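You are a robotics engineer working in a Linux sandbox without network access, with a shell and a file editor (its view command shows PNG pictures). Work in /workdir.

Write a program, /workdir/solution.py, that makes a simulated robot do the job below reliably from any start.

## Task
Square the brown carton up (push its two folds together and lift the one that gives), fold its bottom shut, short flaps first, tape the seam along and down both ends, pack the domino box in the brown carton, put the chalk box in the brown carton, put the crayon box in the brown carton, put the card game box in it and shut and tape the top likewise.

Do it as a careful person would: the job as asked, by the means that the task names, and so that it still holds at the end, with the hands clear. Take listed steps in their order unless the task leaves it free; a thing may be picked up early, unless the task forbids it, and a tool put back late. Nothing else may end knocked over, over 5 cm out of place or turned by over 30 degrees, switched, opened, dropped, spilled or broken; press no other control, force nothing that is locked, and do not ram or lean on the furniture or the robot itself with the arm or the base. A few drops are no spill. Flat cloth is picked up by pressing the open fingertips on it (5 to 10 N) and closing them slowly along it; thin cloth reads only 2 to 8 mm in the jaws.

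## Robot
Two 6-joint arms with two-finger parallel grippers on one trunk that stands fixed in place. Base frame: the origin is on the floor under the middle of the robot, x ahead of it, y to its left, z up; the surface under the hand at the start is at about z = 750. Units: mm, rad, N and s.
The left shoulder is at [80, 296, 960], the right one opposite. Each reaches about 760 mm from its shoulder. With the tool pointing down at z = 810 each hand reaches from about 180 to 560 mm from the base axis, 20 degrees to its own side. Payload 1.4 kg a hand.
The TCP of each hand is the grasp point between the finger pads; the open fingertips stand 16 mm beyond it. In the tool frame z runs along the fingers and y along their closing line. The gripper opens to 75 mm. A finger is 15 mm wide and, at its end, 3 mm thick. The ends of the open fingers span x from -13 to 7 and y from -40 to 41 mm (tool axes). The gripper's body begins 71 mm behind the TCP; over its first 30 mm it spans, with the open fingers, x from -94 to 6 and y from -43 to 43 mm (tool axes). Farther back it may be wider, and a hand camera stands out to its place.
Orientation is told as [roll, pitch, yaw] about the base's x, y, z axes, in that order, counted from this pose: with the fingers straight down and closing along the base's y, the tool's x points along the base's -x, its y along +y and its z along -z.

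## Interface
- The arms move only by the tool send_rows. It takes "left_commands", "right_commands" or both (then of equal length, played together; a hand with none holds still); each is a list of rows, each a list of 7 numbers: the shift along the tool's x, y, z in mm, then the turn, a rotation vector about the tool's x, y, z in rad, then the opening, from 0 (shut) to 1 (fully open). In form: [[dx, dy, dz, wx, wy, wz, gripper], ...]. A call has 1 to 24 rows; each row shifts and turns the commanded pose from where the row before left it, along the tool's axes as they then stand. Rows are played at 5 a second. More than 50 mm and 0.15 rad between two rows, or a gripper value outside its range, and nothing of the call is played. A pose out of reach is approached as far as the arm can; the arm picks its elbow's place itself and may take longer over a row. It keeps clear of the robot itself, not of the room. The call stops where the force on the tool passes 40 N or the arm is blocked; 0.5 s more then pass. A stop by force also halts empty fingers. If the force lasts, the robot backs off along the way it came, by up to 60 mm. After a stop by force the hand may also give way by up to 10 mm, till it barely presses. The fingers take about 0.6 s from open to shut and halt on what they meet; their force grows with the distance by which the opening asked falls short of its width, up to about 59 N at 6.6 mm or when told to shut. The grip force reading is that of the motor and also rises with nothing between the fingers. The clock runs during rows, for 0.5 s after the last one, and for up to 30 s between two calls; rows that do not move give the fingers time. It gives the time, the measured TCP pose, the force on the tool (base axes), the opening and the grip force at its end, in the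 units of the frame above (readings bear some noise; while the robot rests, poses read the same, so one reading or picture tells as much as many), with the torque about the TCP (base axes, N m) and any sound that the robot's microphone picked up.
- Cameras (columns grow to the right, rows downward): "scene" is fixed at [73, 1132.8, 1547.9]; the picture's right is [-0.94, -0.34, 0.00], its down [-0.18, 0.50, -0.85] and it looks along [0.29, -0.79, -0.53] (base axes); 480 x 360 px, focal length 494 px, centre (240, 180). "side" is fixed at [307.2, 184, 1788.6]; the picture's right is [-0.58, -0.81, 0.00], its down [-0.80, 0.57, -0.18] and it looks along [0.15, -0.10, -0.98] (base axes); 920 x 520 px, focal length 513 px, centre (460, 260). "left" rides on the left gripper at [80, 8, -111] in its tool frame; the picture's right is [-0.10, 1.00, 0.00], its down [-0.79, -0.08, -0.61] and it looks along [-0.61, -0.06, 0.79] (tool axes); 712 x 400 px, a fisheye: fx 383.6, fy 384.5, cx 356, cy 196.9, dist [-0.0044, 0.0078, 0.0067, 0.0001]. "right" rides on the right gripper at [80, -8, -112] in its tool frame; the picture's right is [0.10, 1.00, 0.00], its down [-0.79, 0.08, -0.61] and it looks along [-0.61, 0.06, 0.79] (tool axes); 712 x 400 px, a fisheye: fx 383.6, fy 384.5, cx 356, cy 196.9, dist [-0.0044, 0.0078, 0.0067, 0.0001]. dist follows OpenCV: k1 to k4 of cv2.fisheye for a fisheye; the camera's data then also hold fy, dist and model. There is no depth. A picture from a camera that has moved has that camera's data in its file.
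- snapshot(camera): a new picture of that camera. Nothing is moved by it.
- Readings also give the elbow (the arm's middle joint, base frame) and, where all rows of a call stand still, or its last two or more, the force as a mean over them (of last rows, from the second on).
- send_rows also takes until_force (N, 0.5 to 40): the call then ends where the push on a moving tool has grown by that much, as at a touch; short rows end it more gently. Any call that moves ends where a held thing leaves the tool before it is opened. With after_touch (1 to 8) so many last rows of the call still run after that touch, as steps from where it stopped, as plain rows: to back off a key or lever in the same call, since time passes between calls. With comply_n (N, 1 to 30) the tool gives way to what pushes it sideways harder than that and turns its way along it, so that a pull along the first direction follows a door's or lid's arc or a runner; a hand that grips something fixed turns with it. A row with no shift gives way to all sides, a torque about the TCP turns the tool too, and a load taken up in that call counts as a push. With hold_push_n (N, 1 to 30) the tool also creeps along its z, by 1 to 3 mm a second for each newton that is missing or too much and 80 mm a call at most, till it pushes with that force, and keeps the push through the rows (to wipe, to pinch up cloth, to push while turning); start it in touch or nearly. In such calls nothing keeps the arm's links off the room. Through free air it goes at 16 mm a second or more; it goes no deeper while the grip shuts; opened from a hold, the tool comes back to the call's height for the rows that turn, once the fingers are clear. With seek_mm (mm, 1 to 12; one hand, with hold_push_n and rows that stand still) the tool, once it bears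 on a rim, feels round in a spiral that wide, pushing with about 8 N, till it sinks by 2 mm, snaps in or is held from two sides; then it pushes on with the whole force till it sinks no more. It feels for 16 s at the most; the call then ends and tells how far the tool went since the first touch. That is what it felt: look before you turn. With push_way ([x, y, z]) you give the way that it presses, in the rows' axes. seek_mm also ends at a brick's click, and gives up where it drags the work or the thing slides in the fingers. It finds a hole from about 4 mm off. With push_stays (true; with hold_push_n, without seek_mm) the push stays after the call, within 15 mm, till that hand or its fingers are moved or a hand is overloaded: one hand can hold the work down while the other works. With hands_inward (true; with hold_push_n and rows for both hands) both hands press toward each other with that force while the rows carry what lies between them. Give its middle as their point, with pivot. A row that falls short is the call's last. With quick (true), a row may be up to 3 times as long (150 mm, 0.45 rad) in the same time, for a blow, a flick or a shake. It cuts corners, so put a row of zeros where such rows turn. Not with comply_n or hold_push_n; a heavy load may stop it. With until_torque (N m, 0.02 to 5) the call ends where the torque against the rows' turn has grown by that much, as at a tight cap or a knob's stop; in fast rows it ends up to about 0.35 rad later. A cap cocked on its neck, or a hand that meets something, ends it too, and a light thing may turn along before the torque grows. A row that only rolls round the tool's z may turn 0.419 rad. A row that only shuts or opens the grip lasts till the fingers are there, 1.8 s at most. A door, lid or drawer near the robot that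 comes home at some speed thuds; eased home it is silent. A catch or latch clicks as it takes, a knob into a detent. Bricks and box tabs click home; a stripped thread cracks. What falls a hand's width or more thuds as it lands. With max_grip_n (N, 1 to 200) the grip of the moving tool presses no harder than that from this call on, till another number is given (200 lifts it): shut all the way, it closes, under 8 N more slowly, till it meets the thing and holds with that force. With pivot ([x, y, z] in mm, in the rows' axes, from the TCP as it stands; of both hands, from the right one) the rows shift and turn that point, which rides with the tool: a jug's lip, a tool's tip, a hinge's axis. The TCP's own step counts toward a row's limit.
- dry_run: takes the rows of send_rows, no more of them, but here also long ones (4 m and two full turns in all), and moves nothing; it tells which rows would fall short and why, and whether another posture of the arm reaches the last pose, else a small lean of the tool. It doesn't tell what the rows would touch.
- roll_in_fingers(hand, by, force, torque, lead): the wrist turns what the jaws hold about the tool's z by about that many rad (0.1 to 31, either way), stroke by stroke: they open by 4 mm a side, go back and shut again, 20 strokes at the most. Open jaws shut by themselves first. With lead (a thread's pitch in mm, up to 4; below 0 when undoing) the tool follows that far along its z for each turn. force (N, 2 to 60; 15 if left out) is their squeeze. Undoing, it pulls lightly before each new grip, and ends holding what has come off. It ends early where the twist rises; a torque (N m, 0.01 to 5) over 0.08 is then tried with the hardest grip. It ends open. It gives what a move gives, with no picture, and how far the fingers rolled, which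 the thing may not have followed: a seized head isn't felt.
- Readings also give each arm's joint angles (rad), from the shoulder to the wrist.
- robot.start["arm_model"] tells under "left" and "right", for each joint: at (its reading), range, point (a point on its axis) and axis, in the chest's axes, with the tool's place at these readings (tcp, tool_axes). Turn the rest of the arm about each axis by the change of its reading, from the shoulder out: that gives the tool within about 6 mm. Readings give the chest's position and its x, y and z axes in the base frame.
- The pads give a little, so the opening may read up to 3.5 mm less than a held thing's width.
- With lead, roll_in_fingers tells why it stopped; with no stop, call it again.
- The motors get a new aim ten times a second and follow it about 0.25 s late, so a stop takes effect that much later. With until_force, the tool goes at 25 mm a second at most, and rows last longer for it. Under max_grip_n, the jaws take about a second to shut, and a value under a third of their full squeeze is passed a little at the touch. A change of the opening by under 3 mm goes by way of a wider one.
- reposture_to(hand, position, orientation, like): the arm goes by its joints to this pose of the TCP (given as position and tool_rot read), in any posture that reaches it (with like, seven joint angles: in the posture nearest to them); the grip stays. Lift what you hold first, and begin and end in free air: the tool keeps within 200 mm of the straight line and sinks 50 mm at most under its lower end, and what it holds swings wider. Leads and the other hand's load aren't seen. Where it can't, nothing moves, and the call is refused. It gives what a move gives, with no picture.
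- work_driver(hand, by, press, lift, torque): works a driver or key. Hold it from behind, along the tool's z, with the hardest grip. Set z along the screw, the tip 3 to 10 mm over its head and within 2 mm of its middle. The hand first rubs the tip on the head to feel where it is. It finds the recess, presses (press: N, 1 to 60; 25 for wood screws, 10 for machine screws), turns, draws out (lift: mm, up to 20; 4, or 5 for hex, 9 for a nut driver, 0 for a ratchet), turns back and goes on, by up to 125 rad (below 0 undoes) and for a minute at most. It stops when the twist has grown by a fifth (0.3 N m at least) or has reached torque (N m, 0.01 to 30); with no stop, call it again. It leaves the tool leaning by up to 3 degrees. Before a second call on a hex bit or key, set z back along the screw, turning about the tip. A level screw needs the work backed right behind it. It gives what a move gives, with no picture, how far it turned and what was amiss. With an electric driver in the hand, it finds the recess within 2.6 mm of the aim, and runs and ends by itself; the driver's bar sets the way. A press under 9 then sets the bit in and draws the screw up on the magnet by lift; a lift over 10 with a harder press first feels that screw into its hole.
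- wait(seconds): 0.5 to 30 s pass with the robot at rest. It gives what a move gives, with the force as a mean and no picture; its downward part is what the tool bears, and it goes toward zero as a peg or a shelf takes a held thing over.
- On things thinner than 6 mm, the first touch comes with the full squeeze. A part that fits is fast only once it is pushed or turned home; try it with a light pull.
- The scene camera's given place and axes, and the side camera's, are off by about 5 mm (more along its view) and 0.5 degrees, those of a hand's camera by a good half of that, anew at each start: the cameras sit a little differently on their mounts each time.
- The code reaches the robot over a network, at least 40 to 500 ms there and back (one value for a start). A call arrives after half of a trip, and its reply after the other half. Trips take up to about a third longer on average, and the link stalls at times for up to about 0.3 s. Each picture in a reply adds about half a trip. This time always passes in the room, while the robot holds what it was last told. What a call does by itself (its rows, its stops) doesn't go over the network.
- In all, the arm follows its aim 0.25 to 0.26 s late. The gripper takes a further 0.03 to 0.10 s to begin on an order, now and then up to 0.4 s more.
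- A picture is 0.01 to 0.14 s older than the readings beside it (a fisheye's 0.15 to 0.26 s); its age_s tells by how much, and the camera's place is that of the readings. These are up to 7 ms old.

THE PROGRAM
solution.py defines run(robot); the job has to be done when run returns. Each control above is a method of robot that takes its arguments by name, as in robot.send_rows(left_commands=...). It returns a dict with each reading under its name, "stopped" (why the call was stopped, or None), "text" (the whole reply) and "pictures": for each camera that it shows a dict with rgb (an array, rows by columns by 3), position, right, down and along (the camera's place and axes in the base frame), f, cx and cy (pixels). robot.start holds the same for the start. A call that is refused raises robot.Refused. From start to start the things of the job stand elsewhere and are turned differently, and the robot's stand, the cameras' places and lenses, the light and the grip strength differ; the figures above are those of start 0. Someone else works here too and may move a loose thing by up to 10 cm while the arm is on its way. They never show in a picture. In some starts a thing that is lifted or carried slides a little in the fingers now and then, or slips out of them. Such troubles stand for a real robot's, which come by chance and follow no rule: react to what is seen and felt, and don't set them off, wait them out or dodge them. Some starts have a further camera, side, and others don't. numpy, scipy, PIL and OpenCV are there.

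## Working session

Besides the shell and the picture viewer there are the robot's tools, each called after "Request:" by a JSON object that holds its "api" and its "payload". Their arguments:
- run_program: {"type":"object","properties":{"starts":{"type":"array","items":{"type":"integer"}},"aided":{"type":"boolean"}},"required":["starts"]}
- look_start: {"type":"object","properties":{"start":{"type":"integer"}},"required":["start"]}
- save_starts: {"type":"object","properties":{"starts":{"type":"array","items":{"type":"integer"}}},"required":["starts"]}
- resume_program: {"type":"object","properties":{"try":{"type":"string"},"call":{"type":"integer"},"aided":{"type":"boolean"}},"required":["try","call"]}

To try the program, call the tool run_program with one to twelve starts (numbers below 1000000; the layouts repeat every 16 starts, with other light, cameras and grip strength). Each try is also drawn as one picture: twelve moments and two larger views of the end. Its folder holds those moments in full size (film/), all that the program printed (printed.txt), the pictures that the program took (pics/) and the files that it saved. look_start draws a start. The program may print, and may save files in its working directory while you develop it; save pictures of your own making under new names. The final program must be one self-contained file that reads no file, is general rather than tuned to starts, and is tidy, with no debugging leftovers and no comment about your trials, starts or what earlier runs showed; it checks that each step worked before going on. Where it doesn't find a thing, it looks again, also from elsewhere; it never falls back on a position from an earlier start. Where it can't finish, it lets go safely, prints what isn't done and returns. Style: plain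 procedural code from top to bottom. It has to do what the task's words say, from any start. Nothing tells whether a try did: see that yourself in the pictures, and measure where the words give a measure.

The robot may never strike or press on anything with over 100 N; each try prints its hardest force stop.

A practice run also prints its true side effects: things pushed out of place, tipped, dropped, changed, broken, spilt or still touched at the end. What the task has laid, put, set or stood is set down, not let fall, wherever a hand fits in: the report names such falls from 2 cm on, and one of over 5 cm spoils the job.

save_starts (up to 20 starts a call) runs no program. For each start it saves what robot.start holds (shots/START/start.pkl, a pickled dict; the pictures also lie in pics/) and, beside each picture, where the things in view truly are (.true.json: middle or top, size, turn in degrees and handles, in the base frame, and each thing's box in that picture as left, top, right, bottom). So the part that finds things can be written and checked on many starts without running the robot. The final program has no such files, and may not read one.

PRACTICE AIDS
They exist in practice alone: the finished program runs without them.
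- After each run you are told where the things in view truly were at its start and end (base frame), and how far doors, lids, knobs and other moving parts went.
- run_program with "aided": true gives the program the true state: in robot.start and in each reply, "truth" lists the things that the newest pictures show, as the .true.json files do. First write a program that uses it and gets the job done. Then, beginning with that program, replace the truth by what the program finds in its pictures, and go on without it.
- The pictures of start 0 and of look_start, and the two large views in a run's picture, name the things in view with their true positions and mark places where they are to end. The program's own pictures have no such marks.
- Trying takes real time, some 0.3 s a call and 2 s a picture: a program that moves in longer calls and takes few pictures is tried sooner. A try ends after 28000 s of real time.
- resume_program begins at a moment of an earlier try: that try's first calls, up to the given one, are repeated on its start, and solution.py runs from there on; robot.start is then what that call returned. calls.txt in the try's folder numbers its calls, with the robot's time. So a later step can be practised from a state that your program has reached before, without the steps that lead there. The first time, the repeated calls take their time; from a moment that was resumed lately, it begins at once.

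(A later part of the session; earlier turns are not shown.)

Request:
{"api": "run_program", "payload": {"starts": [14,16,23,25,11,15], "aided": true}}

```text
start 14: the program ran to its end; ended at 247 s after 138 calls; force stops 0; side effects: tape gun is still touched; picture: runs/049_start14/film.png
truly, at the start (base frame, mm): domino box middle [502.0, 206.0, 777.0], turned 116.0 degrees; brown carton inside top [345.0, 30.0, 832.0], turned -90.0 degrees; chalk box middle [300.0, -275.0, 774.0], turned 2.0 degrees; crayon box middle [313.0, 296.0, 773.0], turned -127.0 degrees; card game box middle [499.0, -278.0, 771.0], turned -105.0 degrees; brown carton back bottom flap middle [304.0, -110.0, 770.0], turned to 0.0 degrees (shut 90.0, open 0.0); brown carton left bottom flap middle [308.0, 60.0, 767.0], turned to 0.0 degrees (shut 90.0, open 0.0); brown carton back wall middle [390.0, -110.0, 770.0], turned to 178.0 degrees (shut 90.0, open 0.0); brown carton left wall middle [390.0, 60.0, 767.0], turned to 2.0 degrees (shut 90.0, open 0.0); brown carton front bottom flap middle [304.0, 30.0, 761.0], turned to 0.0 degrees (shut 90.0, open 0.0); black work board middle [390.0, -40.0, 754.0], turned -90.0 degrees; brown carton back top flap middle [476.0, -110.0, 770.0], turned to 0.0 degrees (shut 90.0, open 0.0); brown carton left top flap middle [472.0, 60.0, 767.0], turned to 0.0 degrees (shut 90.0, open 0.0); brown carton front top flap middle [476.0, 30.0, 761.0], turned to 0.0 degrees (shut 90.0, open 0.0); base tier left door middle [368.0, 434.0, 871.0], turned to 0.0 degrees (shut 0.0, open 150.0); red tape gun middle [398.0, -400.0, 788.0], turned 0.0 degrees
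truly, at the end (base frame, mm): brown carton middle [342.0, -44.0, 880.0], turned -28.0 degrees; domino box middle [531.0, 220.0, 777.0], turned 90.0 degrees; brown carton inside top [376.0, 20.0, 925.0], turned -28.0 degrees; chalk box middle [300.0, -275.0, 774.0], turned 2.0 degrees; crayon box middle [313.0, 296.0, 773.0], turned -127.0 degrees; card game box middle [499.0, -278.0, 771.0], turned -105.0 degrees; brown carton left bottom flap middle [317.0, 50.0, 927.0], turned to 90.0 degrees (shut 90.0, open 0.0); red tape gun middle [414.0, 9.0, 1095.0], turned -33.0 degrees; brown carton left wall middle [286.0, 67.0, 880.0], turned to 89.6 degrees (shut 90.0, open 0.0); brown carton front bottom flap middle [359.0, -12.0, 931.0], turned to 90.3 degrees (shut 90.0, open 0.0); brown carton back bottom flap middle [393.0, 52.0, 931.0], turned to 90.3 degrees (shut 90.0, open 0.0); brown carton back wall middle [410.0, 83.0, 880.0], turned to 90.4 degrees (shut 90.0, open 0.0); brown carton right bottom flap middle [435.0, -11.0, 927.0], turned to 90.0 degrees (shut 90.0, open 0.0); brown carton left top flap middle [286.0, 67.0, 798.0], turned to 0.0 degrees (shut 90.0, open 0.0); brown carton front top flap middle [343.0, -43.0, 794.0], turned to 1.8 degrees (shut 90.0, open 0.0); brown carton back top flap middle [410.0, 83.0, 794.0], turned to -0.2 degrees (shut 90.0, open 0.0)
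truly, parts that move: brown carton back bottom flap turns from 90 (shut) to 0 (open) degrees: 0 at the start, 0 to 90.3 on the way, 90.3 at the end; brown carton left bottom flap turns from 90 (shut) to 0 (open) degrees: 0 at the start, 0 to 135.2 on the way, 90 at the end; brown carton back wall turns from 90 (shut) to 0 (open) degrees: 178 at the start, 45 to 178 on the way, 90.4 at the end; brown carton left wall turns from 90 (shut) to 0 (open) degrees: 2 at the start, 2 to 135 on the way, 89.6 at the end; brown carton front bottom flap turns from 90 (shut) to 0 (open) degrees: 0 at the start, 0 to 90.3 on the way, 90.3 at the end; brown carton back top flap turns from 90 (shut) to 0 (open) degrees: 0 at the start, -1.3 to 5.4 on the way, -0.2 at the end; brown carton left top flap turns from 90 (shut) to 0 (open) degrees: 0 at the start, 0 to 0 on the way, 0 at the end; brown carton front top flap turns from 90 (shut) to 0 (open) degrees: 0 at the start, -3 to 3.6 on the way, 1.8 at the end
step 0 call 0 t 0.0 C 390 -41 766 top 1.00 0.00 0.00 az 90 th 2 b 0 ? 0 0 t 0 ? 0 0
step 1 call 5 t 1.5 C 390 -40 766 top 1.00 0.00 0.00 az 90 th 2 b 0 ? 0 0 t ? ? ? 0
step 2 call 51 t 85.5 C 388 30 833 top 1.00 0.01 0.00 az 91 th 91 b 0 -0 0 0 t 0 -0 ? 0
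step 3 call 61 t 108.3 C 383 20 880 top -0.00 -0.00 -1.00 az 92 th 90 b 0 -0 0 0 t 0 -0 0 ?
step 4 call 96 t 174.4 C 376 21 880 top 0.00 0.00 -1.00 az 152 th 90 b 87 88 53 53 t 0 ? 2 0
roller error [  7.8 -14.   -3.7]
    if i<(steps_ or len(J.STEPS)): J.STEPS[i]()
                                   ~~~~~~~~~~^^
  File "c_steps.py", line 826, in <lambda>
  File "c_steps.py", line 761, in tape_seam
  File "c_steps.py", line 742, in run_tape
  File "a_motion.py", line 277, in move
job.Stopped: an arm fell short
 C 376 20 880 top 0.00 -0.00 -1.00 az 152 th 90 b 90 90 90 90 t 0 ? 2 -0

start 16: the program ran to its end; ended at 1021 s after 449 calls; force stops 0; side effects: none; picture: runs/049_start16/film.png
truly, at the start (base frame, mm): brown carton middle [480.0, 166.0, 761.0], turned -90.0 degrees; domino box middle [538.0, 413.0, 777.0], turned -88.0 degrees; brown carton inside top [435.0, 166.0, 832.0], turned -90.0 degrees; chalk box middle [390.0, -139.0, 774.0], turned 2.0 degrees; crayon box middle [426.0, 330.0, 773.0], turned -171.0 degrees; card game box middle [562.0, -149.0, 771.0], turned -14.0 degrees; brown carton back bottom flap middle [394.0, 26.0, 770.0], turned to 0.0 degrees (shut 90.0, open 0.0); base tier left door middle [436.0, 587.0, 871.0], turned to 0.0 degrees (shut 0.0, open 150.0); brown carton back wall middle [480.0, 26.0, 770.0], turned to 178.0 degrees (shut 90.0, open 0.0); base tier left snap bead middle [312.0, 788.0, 967.0], slid to 0.0 (shut 0.0, open 4.0); brown carton front bottom flap middle [394.0, 166.0, 761.0], turned to 0.0 degrees (shut 90.0, open 0.0); base tier left side panel middle [310.0, 788.0, 872.0], turned to 90.0 degrees (shut 0.0, open 90.0); black work board middle [480.0, 96.0, 754.0], turned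 -90.0 degrees; brown carton left bottom flap middle [398.0, 196.0, 767.0], turned to 0.0 degrees (shut 90.0, open 0.0); base tier front snap bead middle [545.0, 589.0, 967.0], slid to 0.0 (shut 0.0, open 4.0); brown carton back top flap middle [567.0, 26.0, 770.0], turned to 0.0 degrees (shut 90.0, open 0.0)
truly, at the end (base frame, mm): brown carton middle [418.0, 66.0, 811.0], turned -29.0 degrees; domino box middle [337.0, 22.0, 784.0], turned -112.0 degrees; brown carton inside top [383.0, 4.0, 767.0], turned -29.0 degrees; chalk box middle [407.0, -35.0, 781.0], turned -116.0 degrees; crayon box middle [379.0, 17.0, 805.0], turned -114.0 degrees; card game box middle [395.0, -10.0, 822.0], turned -114.0 degrees; brown carton left top flap middle [327.0, 35.0, 858.0], turned to 89.7 degrees (shut 90.0, open 0.0); brown carton back top flap middle [369.0, -30.0, 862.0], turned to 89.9 degrees (shut 90.0, open 0.0); brown carton front top flap middle [401.0, 35.0, 862.0], turned to 89.8 degrees (shut 90.0, open 0.0); brown carton left wall middle [296.0, 52.0, 811.0], turned to 88.3 degrees (shut 90.0, open 0.0); brown carton back wall middle [352.0, -61.0, 811.0], turned to 91.7 degrees (shut 90.0, open 0.0); brown carton right top flap middle [442.0, -30.0, 858.0], turned to 89.7 degrees (shut 90.0, open 0.0); brown carton left bottom flap middle [327.0, 35.0, 764.0], turned to 89.7 degrees (shut 90.0, open 0.0); brown carton back bottom flap middle [369.0, -30.0, 761.0], turned to 90.0 degrees (shut 90.0, open 0.0); brown carton front bottom flap middle [401.0, 35.0, 761.0], turned to 90.0 degrees (shut 90.0, open 0.0); black work board middle [480.0, 96.0, 754.0], turned -90.0 degrees
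truly, parts that move: brown carton back bottom flap turns from 90 (shut) to 0 (open) degrees: 0 at the start, -1.9 to 90.3 on the way, 90 at the end; base tier left door turns from 0 (shut) to 150 (open) degrees: 0 at the start, 0 to 0 on the way, 0 at the end; brown carton back wall turns from 90 (shut) to 0 (open) degrees: 178 at the start, 45 to 178 on the way, 91.7 at the end; base tier left snap bead slides from 0 (shut) to 4 (open) mm: 0 at the start, 0 to 0 on the way, 0 at the end; brown carton front bottom flap turns from 90 (shut) to 0 (open) degrees: 0 at the start, 0 to 90.3 on the way, 90 at the end; base tier left side panel turns from 0 (shut) to 90 (open) degrees: 90 at the start, 90 to 90 on the way, 90 at the end; brown carton left bottom flap turns from 90 (shut) to 0 (open) degrees: 0 at the start, 0 to 149.2 on the way, 89.7 at the end; base tier front snap bead slides from 0 (shut) to 4 (open) mm: 0 at the start, 0 to 0 on the way, 0 at the end
step 0 call 0 t 0.0 C 480 96 766 top 1.00 0.00 -0.00 az 90 th 2 b 0 ? 0 0 t ? ? ? 0
step 1 call 5 t 2.6 C 480 96 765 top 1.00 -0.00 0.00 az 90 th 2 b 0 -0 0 0 t 0 ? 0 ?
step 2 call 97 t 209.8 C 419 108 833 top 1.00 0.04 -0.00 az 92 th 92 b 0 -0 0 0 t 0 0 ? 0
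step 3 call 107 t 238.6 C 392 18 880 top 0.00 -0.00 -1.00 az 90 th 88 b 0 -0 0 0 t 0 0 1 ?
step 4 call 142 t 324.1 C 386 21 880 top 0.00 0.00 -1.00 az 155 th 87 b 90 89 53 53 t 0 ? 1 0
roller error [-9.4  3.1 -7.9]
step 5 call 216 t 501.7 C 389 16 880 top -0.00 -0.00 -1.00 az 156 th 87 b 90 ? 90 90 t 0 ? 1 -1
step 6 call 244 t 573.5 C 389 20 812 top 0.00 -0.00 1.00 az 88 th 87 b 90 90 ? 90 t 0 0 1 0
step 7 call 334 t 745.6 C 400 24 811 top 0.00 0.00 1.00 az 76 th 87 b 90 ? 90 90 t -1 -1 -0 -1
step 8 call 369 t 831.9 C 382 7 811 top -0.00 0.00 1.00 az 152 th 88 b 90 ? 90 90 t 88 88 53 53
roller error [-13.4   0.2  -8.2]
step 9 call 431 t 986.4 C 385 2 811 top -0.00 0.00 1.00 az 151 th 88 b 90 ? 90 90 t 90 ? 90 90
step 10 call 449 t 1020.3 C 385 2 811 top -0.00 0.00 1.00 az 151 th 88 b 90 ? 90 90 t 90 90 90 90

start 23: the program ran to its end; ended at 341 s after 176 calls; force stops 0; side effects: toy carton back bottom is still touched; tape gun is still touched; picture: runs/049_start23/film.png
truly, at the start (base frame, mm): brown carton middle [331.0, 82.0, 761.0], turned -96.0 degrees; domino box middle [533.0, 178.0, 777.0], turned 82.0 degrees; brown carton inside top [287.0, 86.0, 832.0], turned -96.0 degrees; chalk box middle [288.0, -311.0, 774.0], turned -109.0 degrees; crayon box middle [433.0, 246.0, 773.0], turned 30.0 degrees; card game box middle [495.0, -323.0, 771.0], turned -69.0 degrees; brown carton back wall middle [316.0, -57.0, 770.0], turned to 178.0 degrees (shut 90.0, open 0.0); base tier left door middle [336.0, 387.0, 871.0], turned to 0.0 degrees (shut 0.0, open 150.0); base tier front snap bead middle [445.0, 389.0, 967.0], slid to 0.0 (shut 0.0, open 4.0); brown carton left wall middle [334.0, 112.0, 767.0], turned to 2.0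 degrees (shut 90.0, open 0.0); brown carton back bottom flap middle [230.0, -48.0, 770.0], turned to 0.0 degrees (shut 90.0, open 0.0); brown carton back top flap middle [402.0, -67.0, 770.0], turned to 0.0 degrees (shut 90.0, open 0.0); brown carton left bottom flap middle [252.0, 121.0, 767.0], turned to 0.0 degrees (shut 90.0, open 0.0); black work board middle [390.0, -90.0, 754.0], turned -90.0 degrees; brown carton left top flap middle [416.0, 103.0, 767.0], turned to 0.0 degrees (shut 90.0, open 0.0); brown carton front bottom flap middle [245.0, 91.0, 761.0], turned to 0.0 degrees (shut 90.0, open 0.0)
truly, at the end (base frame, mm): brown carton middle [328.0, -67.0, 880.0], turned -30.0 degrees; domino box middle [533.0, 178.0, 777.0], turned 82.0 degrees; brown carton inside top [364.0, -5.0, 925.0], turned -30.0 degrees; chalk box middle [279.0, -304.0, 774.0], turned 164.0 degrees; crayon box middle [430.0, 275.0, 773.0], turned -1.0 degrees; card game box middle [495.0, -323.0, 771.0], turned -69.0 degrees; brown carton back bottom flap middle [382.0, 26.0, 931.0], turned to 90.3 degrees (shut 90.0, open 0.0); brown carton back wall middle [400.0, 57.0, 880.0], turned to 90.3 degrees (shut 90.0, open 0.0); brown carton left bottom flap middle [307.0, 28.0, 927.0], turned to 90.0 degrees (shut 90.0, open 0.0); red tape gun middle [187.0, 93.0, 1071.0], turned -27.0 degrees; brown carton front bottom flap middle [346.0, -37.0, 931.0], turned to 90.3 degrees (shut 90.0, open 0.0); brown carton right bottom flap middle [422.0, -38.0, 927.0], turned to 90.0 degrees (shut 90.0, open 0.0); brown carton left wall middle [276.0, 46.0, 880.0], turned to 89.7 degrees (shut 90.0, open 0.0); brown carton right wall middle [453.0, -56.0, 880.0], turned to 89.7 degrees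 (shut 90.0, open 0.0); brown carton back top flap middle [400.0, 56.0, 794.0], turned to 0.8 degrees (shut 90.0, open 0.0); brown carton left top flap middle [276.0, 46.0, 798.0], turned to 0.0 degrees (shut 90.0, open 0.0)
truly, parts that move: brown carton back wall turns from 90 (shut) to 0 (open) degrees: 178 at the start, 45 to 178 on the way, 90.3 at the end; base tier left door turns from 0 (shut) to 150 (open) degrees: 0 at the start, 0 to 0 on the way, 0 at the end; base tier front snap bead slides from 0 (shut) to 4 (open) mm: 0 at the start, 0 to 0 on the way, 0 at the end; brown carton left wall turns from 90 (shut) to 0 (open) degrees: 2 at the start, 2 to 135 on the way, 89.7 at the end; brown carton back bottom flap turns from 90 (shut) to 0 (open) degrees: 0 at the start, 0 to 90.3 on the way, 90.3 at the end; brown carton back top flap turns from 90 (shut) to 0 (open) degrees: 0 at the start, -7.3 to 10.2 on the way, 0.8 at the end; brown carton left bottom flap turns from 90 (shut) to 0 (open) degrees: 0 at the start, 0 to 132.1 on the way, 90 at the end; brown carton left top flap turns from 90 (shut) to 0 (open) degrees: 0 at the start, 0 to 0 on the way, 0 at the end
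step 0 call 0 t 0.0 C 323 12 766 top 0.99 -0.11 0.00 az 84 th 2 b 0 ? 0 0 t 0 ? ? 0
step 1 call 5 t 1.4 C 323 12 765 top 0.99 -0.11 0.01 az 84 th 2 b 0 -0 0 ? t 0 ? ? ?
step 2 call 78 t 139.3 C 377 2 833 top 1.00 -0.04 0.00 az 88 th 91 b 0 -0 0 0 t 0 0 ? 0
step 3 call 88 t 163.8 C 371 -6 880 top 0.00 -0.00 -1.00 az 91 th 88 b 0 -0 0 0 t 0 0 1 ?
step 4 call 123 t 236.9 C 364 -5 880 top -0.00 0.00 -1.00 az 150 th 90 b 87 87 53 53 t 0 ? 2 1
roller error [-1.9 12.9  2.7]
                                   ~~~~~~~~~~^^
  File "c_steps.py", line 826, in <lambda>
  File "c_steps.py", line 761, in tape_seam
  File "c_steps.py", line 746, in run_tape
  File "c_steps.py", line 724, in roll
  File "a_motion.py", line 277, in move
job.Stopped: an arm fell short
 C 364 -5 880 top -0.00 0.00 -1.00 az 150 th 90 b 90 90 90 90 t 0 ? ? 1

start 25: the program ran to its end; ended at 434 s after 238 calls; force stops 0; side effects: none; picture: runs/049_start25/film.png
truly, at the start (base frame, mm): brown carton middle [390.0, 80.0, 761.0], turned -90.0 degrees; domino box middle [513.0, 315.0, 777.0], turned -111.0 degrees; brown carton inside top [345.0, 80.0, 832.0], turned -90.0 degrees; chalk box middle [235.0, -83.0, 774.0], turned -96.0 degrees; crayon box middle [234.0, 249.0, 773.0], turned 110.0 degrees; card game box middle [515.0, -232.0, 771.0], turned 25.0 degrees; brown carton back bottom flap middle [304.0, -60.0, 770.0], turned to 0.0 degrees (shut 90.0, open 0.0); brown carton left bottom flap middle [308.0, 110.0, 767.0], turned to 0.0 degrees (shut 90.0, open 0.0); brown carton back wall middle [390.0, -60.0, 770.0], turned to 178.0 degrees (shut 90.0, open 0.0); brown carton left wall middle [390.0, 110.0, 767.0], turned to 2.0 degrees (shut 90.0, open 0.0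); brown carton front bottom flap middle [304.0, 80.0, 761.0], turned to 0.0 degrees (shut 90.0, open 0.0); black work board middle [390.0, 10.0, 754.0], turned -90.0 degrees; brown carton left top flap middle [472.0, 110.0, 767.0], turned to 0.0 degrees (shut 90.0, open 0.0); base tier left door middle [358.0, 484.0, 871.0], turned to 0.0 degrees (shut 0.0, open 150.0); brown carton back top flap middle [476.0, -60.0, 770.0], turned to 0.0 degrees (shut 90.0, open 0.0); brown carton front top flap middle [476.0, 80.0, 761.0], turned to 0.0 degrees (shut 90.0, open 0.0)
truly, at the end (base frame, mm): brown carton middle [450.0, 50.0, 811.0], turned -89.0 degrees; domino box middle [376.0, 91.0, 784.0], turned -173.0 degrees; brown carton inside top [378.0, 49.0, 767.0], turned -89.0 degrees; chalk box middle [221.0, -162.0, 774.0], turned -90.0 degrees; crayon box middle [234.0, 249.0, 773.0], turned 110.0 degrees; card game box middle [515.0, -232.0, 771.0], turned 25.0 degrees; brown carton right wall middle [379.0, -56.0, 811.0], turned to 87.8 degrees (shut 90.0, open 0.0); brown carton right top flap middle [379.0, -56.0, 894.0], turned to -0.0 degrees (shut 90.0, open 0.0); brown carton right bottom flap middle [378.0, -20.0, 765.0], turned to 89.9 degrees (shut 90.0, open 0.0); brown carton back top flap middle [305.0, 43.0, 898.0], turned to -1.2 degrees (shut 90.0, open 0.0); brown carton back wall middle [306.0, 43.0, 811.0], turned to 92.2 degrees (shut 90.0, open 0.0); brown carton left top flap middle [376.0, 149.0, 894.0], turned to -1.0 degrees (shut 90.0, open 0.0); red tape gun middle [384.0, -384.0, 788.0], turned 36.0 degrees; brown carton back bottom flap middle [342.0, 43.0, 761.0], turned to 90.1 degrees (shut 90.0, open 0.0); black work board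 middle [390.0, 10.0, 754.0], turned -90.0 degrees; brown carton front top flap middle [449.0, 50.0, 898.0], turned to 1.0 degrees (shut 90.0, open 0.0)
truly, parts that move: brown carton back bottom flap turns from 90 (shut) to 0 (open) degrees: 0 at the start, -3.3 to 90.4 on the way, 90.1 at the end; brown carton left bottom flap turns from 90 (shut) to 0 (open) degrees: 0 at the start, 0 to 151 on the way, 89.9 at the end; brown carton back wall turns from 90 (shut) to 0 (open) degrees: 178 at the start, 45 to 178 on the way, 92.2 at the end; brown carton left wall turns from 90 (shut) to 0 (open) degrees: 2 at the start, 2 to 135 on the way, 87.8 at the end; brown carton front bottom flap turns from 90 (shut) to 0 (open) degrees: 0 at the start, 0 to 90.4 on the way, 90.2 at the end; brown carton left top flap turns from 90 (shut) to 0 (open) degrees: 0 at the start, -1.4 to 0.2 on the way, -1 at the end; base tier left door turns from 0 (shut) to 150 (open) degrees: 0 at the start, 0 to 0 on the way, 0 at the end; brown carton back top flap turns from 90 (shut) to 0 (open) degrees: 0 at the start, -1.4 to 1.1 on the way, -1.2 at the end
step 0 call 0 t 0.0 C 390 9 766 top 1.00 0.00 0.00 az 90 th 2 b 0 ? 0 0 t 0 ? 0 0
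step 1 call 5 t 1.8 C 390 10 766 top 1.00 -0.00 0.01 az 90 th 2 b 0 -0 0 0 t 0 ? ? ?
step 2 call 65 t 111.0 C 391 86 833 top 1.00 0.01 -0.00 az 90 th 91 b 0 -0 0 0 t 0 -0 ? 0
step 3 call 75 t 134.3 C 377 26 880 top 0.00 0.00 -1.00 az 91 th 88 b 0 -0 0 0 t 0 -0 1 ?
step 4 call 110 t 201.0 C 382 14 880 top 0.00 0.00 -1.00 az 156 th 88 b 91 88 53 53 t 0 ? 1 1
roller error [ 0.3 -1.  -3.2]
step 5 call 184 t 339.8 C 383 12 880 top -0.00 0.00 -1.00 az 156 th 88 b 90 ? 90 90 t 0 ? 1 -1
step 6 call 212 t 398.8 C 376 23 812 top 0.00 0.00 1.00 az 89 th 88 b 90 90 ? 90 t 0 -0 1 1
    if i<(steps_ or len(J.STEPS)): J.STEPS[i]()
                                   ~~~~~~~~~~^^
  File "c_steps.py", line 806, in pack
  File "c_steps.py", line 786, in pack_box
  File "c_steps.py", line 135, in pick_box
  File "a_motion.py", line 277, in move
job.Stopped: an arm fell short
 C 378 46 812 top -0.00 0.00 1.00 az 91 th 88 b ? 90 ? 90 t -1 -0 1 -1

start 11: the program ran to its end; ended at 124 s after 66 calls; force stops 1, the hardest at 40 N; side effects: none; picture: runs/049_start11/film.png
truly, at the start (base frame, mm): brown carton middle [490.0, 130.0, 761.0], turned -90.0 degrees; domino box middle [580.0, 341.0, 777.0], turned 95.0 degrees; brown carton inside top [445.0, 130.0, 832.0], turned -90.0 degrees; chalk box middle [337.0, 72.0, 774.0], turned -93.0 degrees; crayon box middle [380.0, 378.0, 773.0], turned -120.0 degrees; card game box middle [652.0, -99.0, 771.0], turned -81.0 degrees; brown carton back bottom flap middle [404.0, -10.0, 770.0], turned to 0.0 degrees (shut 90.0, open 0.0); brown carton left bottom flap middle [408.0, 160.0, 767.0], turned to 0.0 degrees (shut 90.0, open 0.0); brown carton front bottom flap middle [404.0, 130.0, 761.0], turned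 to 0.0 degrees (shut 90.0, open 0.0); brown carton left wall middle [490.0, 160.0, 767.0], turned to 2.0 degrees (shut 90.0, open 0.0); brown carton back wall middle [490.0, -10.0, 770.0], turned to 178.0 degrees (shut 90.0, open 0.0); black work board middle [490.0, 60.0, 754.0], turned -90.0 degrees; base tier left door middle [437.0, 527.0, 871.0], turned to 0.0 degrees (shut 0.0, open 150.0); brown carton left top flap middle [572.0, 160.0, 767.0], turned to 0.0 degrees (shut 90.0, open 0.0); brown carton front top flap middle [576.0, 130.0, 761.0], turned to 0.0 degrees (shut 90.0, open 0.0); brown carton back top flap middle [576.0, -10.0, 770.0], turned to 0.0 degrees (shut 90.0, open 0.0)
truly, at the end (base frame, mm): brown carton middle [433.0, 102.0, 761.0], turned -90.0 degrees; domino box middle [580.0, 341.0, 777.0], turned 95.0 degrees; brown carton inside top [389.0, 102.0, 832.0], turned -90.0 degrees; chalk box middle [360.0, 285.0, 774.0], turned -30.0 degrees; crayon box middle [380.0, 378.0, 773.0], turned -120.0 degrees; card game box middle [652.0, -99.0, 771.0], turned -81.0 degrees; brown carton left wall middle [433.0, 206.0, 833.0], turned to 91.5 degrees (shut 90.0, open 0.0); brown carton right wall middle [434.0, 2.0, 833.0], turned to 91.5 degrees (shut 90.0, open 0.0); brown carton left top flap middle [516.0, 206.0, 833.0], turned to 0.0 degrees (shut 90.0, open 0.0); brown carton right top flap middle [516.0, 2.0, 833.0], turned to 0.0 degrees (shut 90.0, open 0.0); brown carton left bottom flap middle [351.0, 206.0, 833.0], turned to 0.0 degrees (shut 90.0, open 0.0); brown carton right bottom flap middle [351.0, 2.0, 833.0], turned to 0.1 degrees (shut 90.0, open 0.0); black work board middle [490.0, 60.0, 754.0], turned -90.0 degrees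; brown carton back wall middle [433.0, 106.0, 904.0], turned to 88.5 degrees (shut 90.0, open 0.0); brown carton back top flap middle [520.0, 106.0, 904.0], turned to 0.0 degrees (shut 90.0, open 0.0); brown carton back bottom flap middle [347.0, 106.0, 904.0], turned to 0.5 degrees (shut 90.0, open 0.0)
truly, parts that move: brown carton back bottom flap turns from 90 (shut) to 0 (open) degrees: 0 at the start, 0 to 0.9 on the way, 0.5 at the end; brown carton left bottom flap turns from 90 (shut) to 0 (open) degrees: 0 at the start, 0 to 0 on the way, 0 at the end; brown carton front bottom flap turns from 90 (shut) to 0 (open) degrees: 0 at the start, 0 to 0.5 on the way, 0.4 at the end; brown carton left wall turns from 90 (shut) to 0 (open) degrees: 2 at the start, 2 to 135 on the way, 91.5 at the end; brown carton back wall turns from 90 (shut) to 0 (open) degrees: 178 at the start, 45 to 178 on the way, 88.5 at the end; base tier left door turns from 0 (shut) to 150 (open) degrees: 0 at the start, 0 to 0 on the way, 0 at the end; brown carton left top flap turns from 90 (shut) to 0 (open) degrees: 0 at the start, 0 to 0 on the way, 0 at the end; brown carton front top flap turns from 90 (shut) to 0 (open) degrees: 0 at the start, 0 to 0.1 on the way, 0.1 at the end
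step 0 call 0 t 0.0 C 490 59 766 top 1.00 0.00 0.00 az 90 th 2 b 0 ? 0 0 t 0 ? 0 0
step 1 call 5 t 2.1 C 490 59 766 top 1.00 -0.00 0.00 az 90 th 2 b 0 ? 0 0 t 0 ? ? ?
step 2 call 64 t 116.8 C 433 104 833 top 1.00 0.00 -0.00 az 90 th 92 b 0 0 0 0 t 0 0 ? 0
    if i<(steps_ or len(J.STEPS)): J.STEPS[i]()
                                   ~~~~~~~~~~^^
  File "c_steps.py", line 459, in stand_bottom_up
  File "c_steps.py", line 440, in tip_over
  File "a_motion.py", line 281, in move_both
  File "a_motion.py", line 277, in move
job.Stopped: stopped in row 2 (right hand): the force on the tool passed its limit at 40 N (the readings are from after the stop); the commanded pose is now the measured one
 C 433 104 833 top 1.00 0.00 -0.00 az 90 th 92 b 0 0 ? 0 t 0 0 ? 0

start 15: the program ran to its end; ended at 37 s after 29 calls; force stops 0; side effects: none; picture: runs/049_start15/film.png
truly, at the start (base frame, mm): brown carton middle [390.0, 30.0, 761.0], turned -90.0 degrees; domino box middle [478.0, 226.0, 777.0], turned -77.0 degrees; brown carton inside top [345.0, 30.0, 832.0], turned -90.0 degrees; chalk box middle [213.0, -34.0, 774.0], turned -99.0 degrees; crayon box middle [359.0, 306.0, 773.0], turned 56.0 degrees; card game box middle [435.0, -275.0, 771.0], turned 5.0 degrees; brown carton back bottom flap middle [304.0, -110.0, 770.0], turned to 0.0 degrees (shut 90.0, open 0.0); brown carton back wall middle [390.0, -110.0, 770.0], turned to 178.0 degrees (shut 90.0, open 0.0); black work board middle [390.0, -40.0, 754.0], turned -90.0 degrees; brown carton left wall middle [390.0, 60.0, 767.0], turned to 2.0 degrees (shut 90.0, open 0.0); brown carton left bottom flap middle [308.0, 60.0, 767.0], turned to 0.0 degrees (shut 90.0, open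 0.0); brown carton front bottom flap middle [304.0, 30.0, 761.0], turned to 0.0 degrees (shut 90.0, open 0.0); brown carton back top flap middle [476.0, -110.0, 770.0], turned to 0.0 degrees (shut 90.0, open 0.0); base tier left door middle [336.0, 437.0, 871.0], turned to 0.0 degrees (shut 0.0, open 150.0); base tier front snap bead middle [445.0, 439.0, 967.0], slid to 0.0 (shut 0.0, open 4.0); brown carton left top flap middle [472.0, 60.0, 767.0], turned to 0.0 degrees (shut 90.0, open 0.0)
truly, at the end (base frame, mm): brown carton middle [390.0, 30.0, 761.0], turned -90.0 degrees; domino box middle [533.0, 220.0, 777.0], turned -91.0 degrees; brown carton inside top [345.0, 30.0, 832.0], turned -90.0 degrees; chalk box middle [213.0, -34.0, 774.0], turned -99.0 degrees; crayon box middle [359.0, 306.0, 773.0], turned 55.0 degrees; card game box middle [435.0, -275.0, 771.0], turned 5.0 degrees; brown carton back bottom flap middle [304.0, -110.0, 770.0], turned to 0.0 degrees (shut 90.0, open 0.0); brown carton front bottom flap middle [304.0, 30.0, 761.0], turned to 0.0 degrees (shut 90.0, open 0.0); brown carton left bottom flap middle [308.0, 60.0, 767.0], turned to 0.0 degrees (shut 90.0, open 0.0); black work board middle [390.0, -40.0, 754.0], turned -90.0 degrees; brown carton back wall middle [390.0, -110.0, 770.0], turned to 178.0 degrees (shut 90.0, open 0.0); brown carton left wall middle [390.0, 60.0, 767.0], turned to 2.0 degrees (shut 90.0, open 0.0); brown carton back top flap middle [476.0, -110.0, 770.0], turned to 0.0 degrees (shut 90.0, open 0.0); brown carton front top flap middle [476.0, 30.0, 761.0], turned to 0.0 degrees (shut 90.0, open 0.0); brown carton left top flap middle [472.0, 60.0, 767.0], turned to 0.0 degrees (shut 90.0, open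 0.0); base tier front snap bead middle [445.0, 439.0, 967.0], slid to 0.0 (shut 0.0, open 4.0)
truly, parts that move: brown carton back bottom flap turns from 90 (shut) to 0 (open) degrees: 0 at the start, 0 to 0 on the way, 0 at the end; brown carton back wall turns from 90 (shut) to 0 (open) degrees: 178 at the start, 178 to 178 on the way, 178 at the end; brown carton left wall turns from 90 (shut) to 0 (open) degrees: 2 at the start, 2 to 2 on the way, 2 at the end; brown carton left bottom flap turns from 90 (shut) to 0 (open) degrees: 0 at the start, 0 to 0 on the way, 0 at the end; brown carton front bottom flap turns from 90 (shut) to 0 (open) degrees: 0 at the start, 0 to 0 on the way, 0 at the end; brown carton back top flap turns from 90 (shut) to 0 (open) degrees: 0 at the start, 0 to 0 on the way, 0 at the end; base tier left door turns from 0 (shut) to 150 (open) degrees: 0 at the start, 0 to 0 on the way, 0 at the end; base tier front snap bead slides from 0 (shut) to 4 (open) mm: 0 at the start, 0 to 0 on the way, 0 at the end
step 0 call 0 t 0.0 C 390 -41 766 top 1.00 -0.00 0.00 az 90 th 2 b 0 ? 0 0 t 0 ? ? 0
step 1 call 5 t 1.6 C 390 -40 766 top 1.00 0.00 0.00 az 90 th 2 b 0 ? 0 0 t ? ? ? 0
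  File "c_steps.py", line 399, in square_up
  File "c_steps.py", line 387, in place_flat_carton
  File "c_steps.py", line 201, in clear_areas
  File "c_steps.py", line 185, in move_box_clear
  File "c_steps.py", line 135, in pick_box
  File "a_motion.py", line 277, in move
job.Stopped: an arm fell short
 C 390 -41 766 top 1.00 0.00 0.00 az 90 th 2 b 0 ? 0 0 t 0 ? 0 0
```

View /workdir/runs/049_start16/film.png

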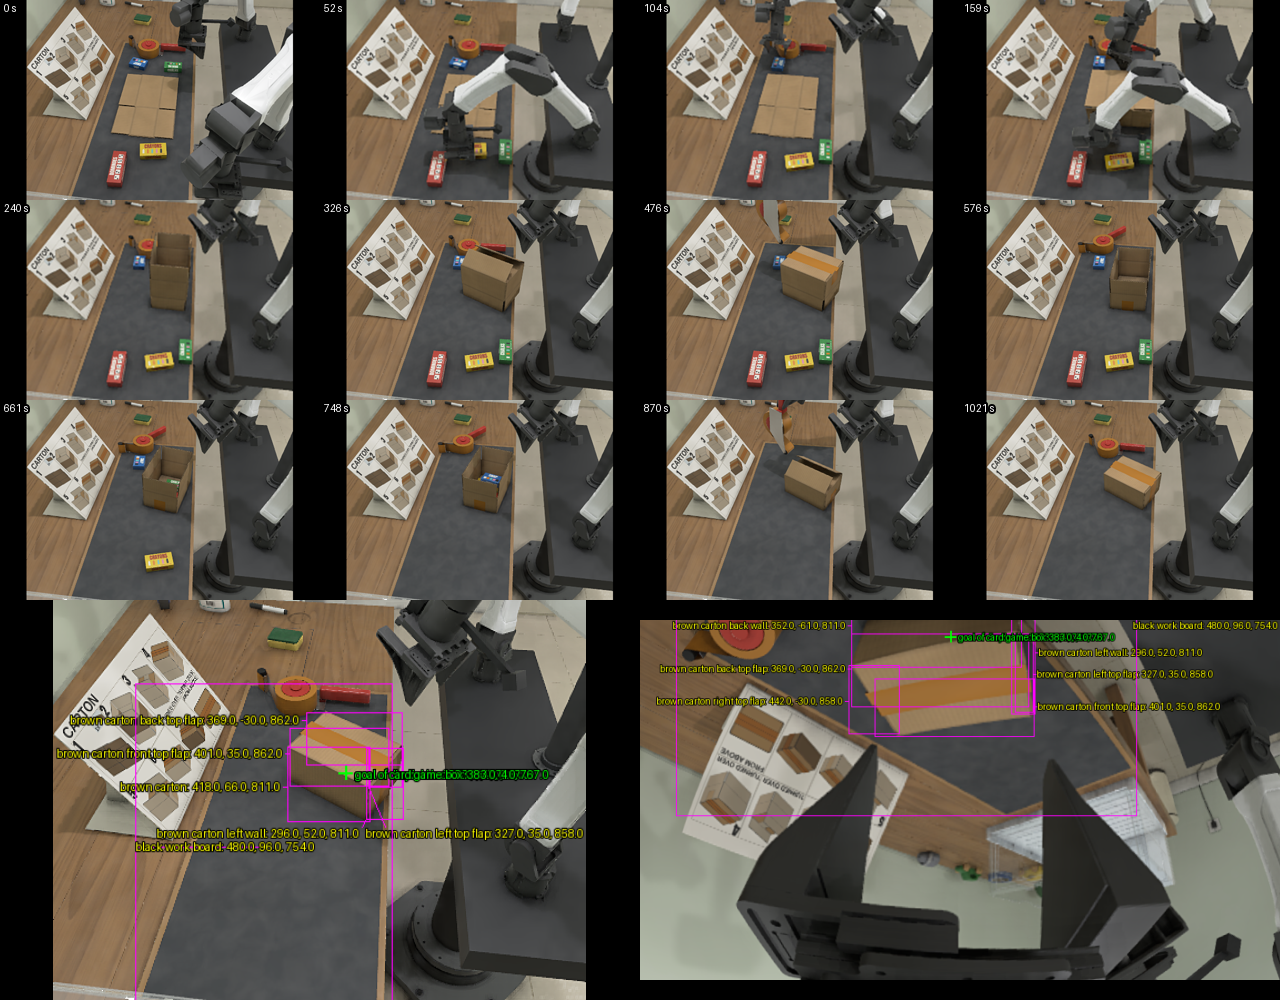

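```bash
cd /workdir; for s in 14 23 25 11 15; do echo == $s; tail -4 runs/049_start$s/trace.txt | cut -c1-420; done; grep -E "heard" runs/049_start16/trace.txt | sed -E 's/ [lr]\[.*heard/ heard/' | cut -c1-170
```

```text
== 14
135 t239 roll:724<run_tape:738 r[-5 5 -4 F 0 1 -4 w22] | C 376 20 880 top 0.00 -0.00 -1.00 az 152 th 90 b 90 90 90 90 t 0 ? 2 -0 roller -66 3 13 
136 t243 roll:724<run_tape:739 r[-6 4 -2 F 0 -0 3 w22] | C 376 20 880 top 0.00 -0.00 -1.00 az 152 th 90 b 90 90 90 90 t 0 ? 2 -0 roller -64 3 12 heard: rip
137 t245 roll:724<run_tape:740 r[-6 4 -2 F 1 -1 5 w22] | C 376 20 880 top 0.00 -0.00 -1.00 az 152 th 90 b 90 90 90 90 t 0 ? 2 -0 roller -41 2 13 heard: rip
138 t247 run_tape:742<tape_seam:761 l[-8 8 -21 F 1 -1 1 w68] | C 376 20 880 top 0.00 -0.00 -1.00 az 152 th 90 b 90 90 90 90 t 0 ? 2 -0 roller -40 3 13 left hand out of reach, approached as far as the arm can: row 7 (row 7: the arm would meet the other arm; short by 10.0 mm and 0.035 rad)
== 23
173 t334 roll:724<run_tape:745 r[8 -9 3 F 1 -3 4 w22] | C 364 -5 880 top -0.00 -0.00 -1.00 az 150 th 90 b 90 90 90 90 t 0 ? ? 1 roller 36 -2 13 heard: rip
174 t336 roll:724<run_tape:745 r[0 2 6 F 1 -1 5 w22] | C 364 -5 880 top -0.00 0.00 -1.00 az 150 th 90 b 90 90 90 90 t 0 ? ? 1 roller 79 12 12 heard: rip
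175 t338 roll:724<run_tape:745 r[-13 10 -36 F -1 0 -4 w22] | C 364 -5 880 top -0.00 0.00 -1.00 az 150 th 90 b 90 90 90 90 t 0 ? ? 1 roller 132 -5 -43 heard: rip
176 t341 roll:724<run_tape:746 r[15 -4 29 F 0 -0 -4 w22] | C 364 -5 880 top -0.00 0.00 -1.00 az 150 th 90 b 90 90 90 90 t 0 ? ? 1 roller 127 5 10 right hand out of reach, approached as far as the arm can: row 10 (row 10: the arm would meet the robot's body; short by 4.0 mm and 0.0 rad)
== 25
234 t431 approach:78<pick_box:127 r[2 -1 3 F 0 1 0 w71] | C 378 46 812 top -0.00 0.00 1.00 az 91 th 88 b ? 90 ? 90 t -1 -0 1 -1 
236 t432 pick_box:134<pack_box:786 r[3 -2 4 F -1 0 0 w71] | C 378 46 812 top -0.00 0.00 1.00 az 91 th 88 b ? 90 ? 90 t -1 -0 1 -1 
237 t433 pick_box:135<pack_box:786 r[3 -3 2 F 1 -0 0 w71] | C 378 46 812 top -0.00 0.00 1.00 az 91 th 88 b ? 90 ? 90 t -1 -0 1 -1 
238 t434 pick_box:135<pack_box:786 r[3 -3 30 F -0 0 -0 w71] | C 378 46 812 top -0.00 0.00 1.00 az 91 th 88 b ? 90 ? 90 t -1 -0 1 -1 right hand out of reach, approached as far as the arm can: row 1 (row 1: the arm would meet the robot's body; short by 3.0 mm and 0.0 rad)
== 11
60 t114 set_creases:376<square_up:402 r[2 3 -6 F -3 -2 -1 w40] | C 433 104 833 top 1.00 0.00 -0.00 az 90 th 92 b 0 0 ? 0 t 0 0 ? 0 
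61 t117 square_up:403 l[3 -0 -0 F -1 -1 -1 w75] r[4 1 0 F 1 0 2 w75] | C 433 104 833 top 1.00 0.00 -0.00 az 90 th 92 b 0 0 0 0 t 0 0 ? 0 
65 t123 tip_over:439<stand_bottom_up:459 l[1 0 -1 F -1 -0 -1 w0] r[4 -1 4 F -1 -1 1 w62] | C 433 104 833 top 1.00 0.00 -0.00 az 90 th 92 b 0 0 ? 0 t 0 0 ? 0 
66 t124 tip_over:440<stand_bottom_up:459 l[-1 2 4 F -0 -0 -0 w0] r[2 -1 7 F 1 -0 -1 w61] | C 433 104 833 top 1.00 0.00 -0.00 az 90 th 92 b 0 0 ? 0 t 0 0 ? 0 stopped in row 2 (right hand): the force on the tool passed its limit at 40 N (the readings are from after the stop); the commanded pose is now the me
== 15
25 t34 approach:78<pick_box:127 r[-1 -1 1 F -1 -0 1 w71] | C 390 -41 766 top 1.00 0.00 0.00 az 90 th 2 b 0 ? 0 0 t 0 ? 0 0 
27 t36 pick_box:134<move_box_clear:185 r[-0 0 3 F 1 1 -0 w71] | C 390 -41 766 top 1.00 0.00 0.00 az 90 th 2 b 0 ? 0 0 t 0 ? 0 0 
28 t36 pick_box:135<move_box_clear:185 r[0 -1 3 F -1 0 -0 w71] | C 390 -41 766 top 1.00 0.00 0.00 az 90 th 2 b 0 ? 0 0 t 0 ? 0 0 
29 t37 pick_box:135<move_box_clear:185 r[-0 -0 33 F 1 2 0 w71] | C 390 -41 766 top 1.00 0.00 0.00 az 90 th 2 b 0 ? 0 0 t 0 ? 0 0 right hand out of reach, approached as far as the arm can: row 1 (row 1: the arm would meet the robot's body; short by 5.0 mm and 0.0 rad)
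179 t405 roll:724<run_tape:734 heard: rip
180 t407 roll:724<run_tape:735 heard: rip
184 t419 roll:724<run_tape:739 heard: rip
185 t422 roll:724<run_tape:740 heard: rip
188 t432 roll:724<run_tape:745 heard: rip
189 t435 roll:724<run_tape:745 heard: rip
190 t437 roll:724<run_tape:745 heard: rip, rip
191 t439 roll:724<run_tape:745 heard: rip
192 t442 roll:724<run_tape:745 heard: rip
193 t444 roll:724<run_tape:745 heard: rip
195 t452 roll:724<run_tape:747 heard: rip
196 t454 roll:724<run_tape:748 heard: rip
197 t456 roll:724<run_tape:749 heard: rip
198 t459 roll:724<run_tape:750 heard: snap
391 t884 roll:724<run_tape:732 heard: rip
392 t887 roll:724<run_tape:734 heard: snap, rip
393 t889 roll:724<run_tape:735 heard: rip
396 t898 roll:724<run_tape:738 heard: rip
398 t905 roll:724<run_tape:740 heard: rip
401 t914 roll:724<run_tape:745 heard: rip
402 t917 roll:724<run_tape:745 heard: rip
403 t919 roll:724<run_tape:745 heard: rip
404 t922 roll:724<run_tape:745 heard: rip
405 t924 roll:724<run_tape:745 heard: rip
406 t926 roll:724<run_tape:745 heard: rip
408 t934 roll:724<run_tape:747 heard: rip
409 t936 roll:724<run_tape:748 heard: rip
410 t939 roll:724<run_tape:749 heard: snap, rip
411 t942 roll:724<run_tape:750 heard: rip, snap
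```

```bash
cd /workdir; ls runs/049_start11/film runs/049_start16/film; ls runs/049_start16/pics | wc -l; sed -n 370,415p runs/049_start16/trace.txt | grep -n run_tape | sed -E 's/ top -?0.00 -?0.00 1.00//; s/ b [-0-9? ]+ t / t /; s/roll:724<//' | cut -c1-170; cat dev/lay.py | head -30; cat dev/arm2.py
```

```text
runs/049_start11/film:
00_0s.png
01_9s.png
02_20s.png
03_35s.png
04_48s.png
05_56s.png
06_69s.png
07_81s.png
08_87s.png
09_108s.png
10_118s.png
11_124s.png

runs/049_start16/film:
00_0s.png
01_52s.png
02_104s.png
03_159s.png
04_240s.png
05_326s.png
06_476s.png
07_576s.png
08_661s.png
09_748s.png
10_870s.png
11_1021s.png
172
from kin import *
import json,glob,pickle
def truth(s):
    T={}
    for f in glob.glob(f'/workdir/shots/{s}/pics/*.true.json'):
        for t in json.load(open(f))['things']: T[t['name']]=t
    return T
SZ={'domino box':(115,46,36),'chalk box':(85,45,30),'crayon box':(95,50,28),'card game box':(82,54,24)}
BOARD=[(480,96),(390,-90),(490,10),(440,10),(390,110),(390,10),(490,60),(390,-90),(390,10),(390,10),(440,10),(490,60),(390,-90),(390,-40),(390,-40),(390,-40)]
if __name__=='__main__':
  import cv2
  W=np.full((4*330,4*470,3),255,np.uint8)
  for s in range(16):
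    T=truth(s); st=pickle.load(open(f'/workdir/shots/{s}/start.pkl','rb'))
    px=lambda p:(int(235+(s%4)*470-p[1]*.42),int(330*(s//4)+335-p[0]*.42))
    def rect(c,size,yaw,col):
        P=[px(V(*c[:2],0)+Rz(radians(yaw))@V(a*size[0]/2,b*size[1]/2,0)) for a,b in((1,1),(1,-1),(-1,-1),(-1,1))]
        cv2.polylines(W,[np.array(P)],True,col,2)
    B={'centre':BOARD[s],'yaw':-90}; rect(B['centre'],(880,400),B['yaw'],(0,0,0))
    t=T.get('brown carton inside',{'yaw':-90,'top':(BOARD[s][0]-45,BOARD[s][1]+70,0)}); Rc=Rz(radians(t['yaw']+90)); c=np.array(t['top'])+Rc@V(45,-70,0); rect(c,(241,340),t['yaw']+90,(30,100,160))
    for n,col in zip(SZ,((0,0,255),(0,160,0),(0,200,230),(255,0,0))):
        if n in T: rect(T[n]['centre'],SZ[n],T[n]['yaw'],col)
    g=([v for k,v in T.items() if 'tape gun' in k]+[None])[0]
    if g: rect(g['centre'],(300,110),g['yaw'],(0,120,255))
    for h in BASE: cv2.circle(W,px(BASE[h]),4,(0,0,0),-1); cv2.ellipse(W,px(BASE[h]),(int(485*.42),)*2,0,180,360,(200,200,200))
    cv2.drawMarker(W,px((390,0)),(255,0,255))
    cv2.putText(W,f"{s} {'side' if 'side' in st['pictures'] else ''}",((s%4)*470+5,330*(s//4)+25),0,0.7,(0,0,0),2)
    print(s,'side' in st['pictures'],np.round(st['pictures']['scene']['position']),g and (g['name'],g['yaw'],np.round(np.array(g['centre'][:2])-BOARD[s])),[k for k in T if not k.startswith('brown') and k not in SZ and 'gun' not in k and 'board' not in k])
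  cv2.imwrite('/workdir/v/a.png',W)
import sys; sys.path.insert(0,'/workdir/dev')
import aid, pickle, numpy as np, hand as Hd
from kin import *
def parts(J,h,p,R):
    t=J.arm_joints(h,p,R)[0]; p,R,H=J.arm_chain(h,t); sh,el,fo,wr=H[1][1],H[2][1],H[3][1],H[4][1]
    u=J.unit(fo-el); n=np.cross(H[1][0],u); knee=el+J.about(H[1][0],13.76)@u*0+ (J.about_z(np.degrees(t[0]))@J.about_y(np.degrees(t[1]+t[2]))@V(-60,0,0))
    L=lambda a,b:np.linspace(a,b,12)
    return {'base':L(J.ARM_BASE[h]-J.UP*60,J.ARM_BASE[h]+J.UP*20),'upper':L(sh,el),'fore':np.vstack([L(el,knee),L(knee,fo)]),'wrist':L(fo,wr),'hand':p+Hd.HP@R.T,'fing':p+np.array([(0,y,z) for y in(-12,12) for z in(-30,0,16)])@R.T}
def near(J,l,r,k=2,gun=None):
    A,B=parts(J,'left',*l[:2]),parts(J,'right',*r[:2])
    if gun is not None: B['gun']=r[0]+gun@r[1].T
    return sorted((round(np.linalg.norm(a[:,None]-b,axis=2).min()),x+'-'+y) for x,a in A.items() for y,b in B.items())[:k]
if __name__=='__main__':
  J=aid.build(False); J.arms['load']={'left':None,'right':None}; J.arms['held']={'left':[],'right':[]}
  for s in (16,25,14):
    m=pickle.load(open(f'runs/048_start{s}/marks.pkl','rb'))[4]; J.world.update(m['world']); J.bear_gun(True); lv=880
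    rim,along,across=J.carton_axes(lv); L=J.beside_seam(lv,0,-J.UP*15); print(s,rim,J.world['carton'][1])
    for st in ((-5,12.5,60,1,7),(45,12.5,50,1,7),(70,12.5,45,1,7),(95,12.5,40,1,7),(132,24,38),(116,-8,38,-7),(116,-52,52,-3),(145,-50,50),(140,60,45)):
        R=J.seam_aim(lv,*st); print('  ',st,near(J,J.sprung_pose('left',L),J.sprung_pose('right',R),3),near(J,L,R,2,J.arms['held']['right']),J.sprung_pose('right',R)[0].round())
    print([np.round(h[1]) for h in J.arm_chain('left',J.arm_joints('left',*J.sprung_pose('left',L))[0])[2]][1:5])
```

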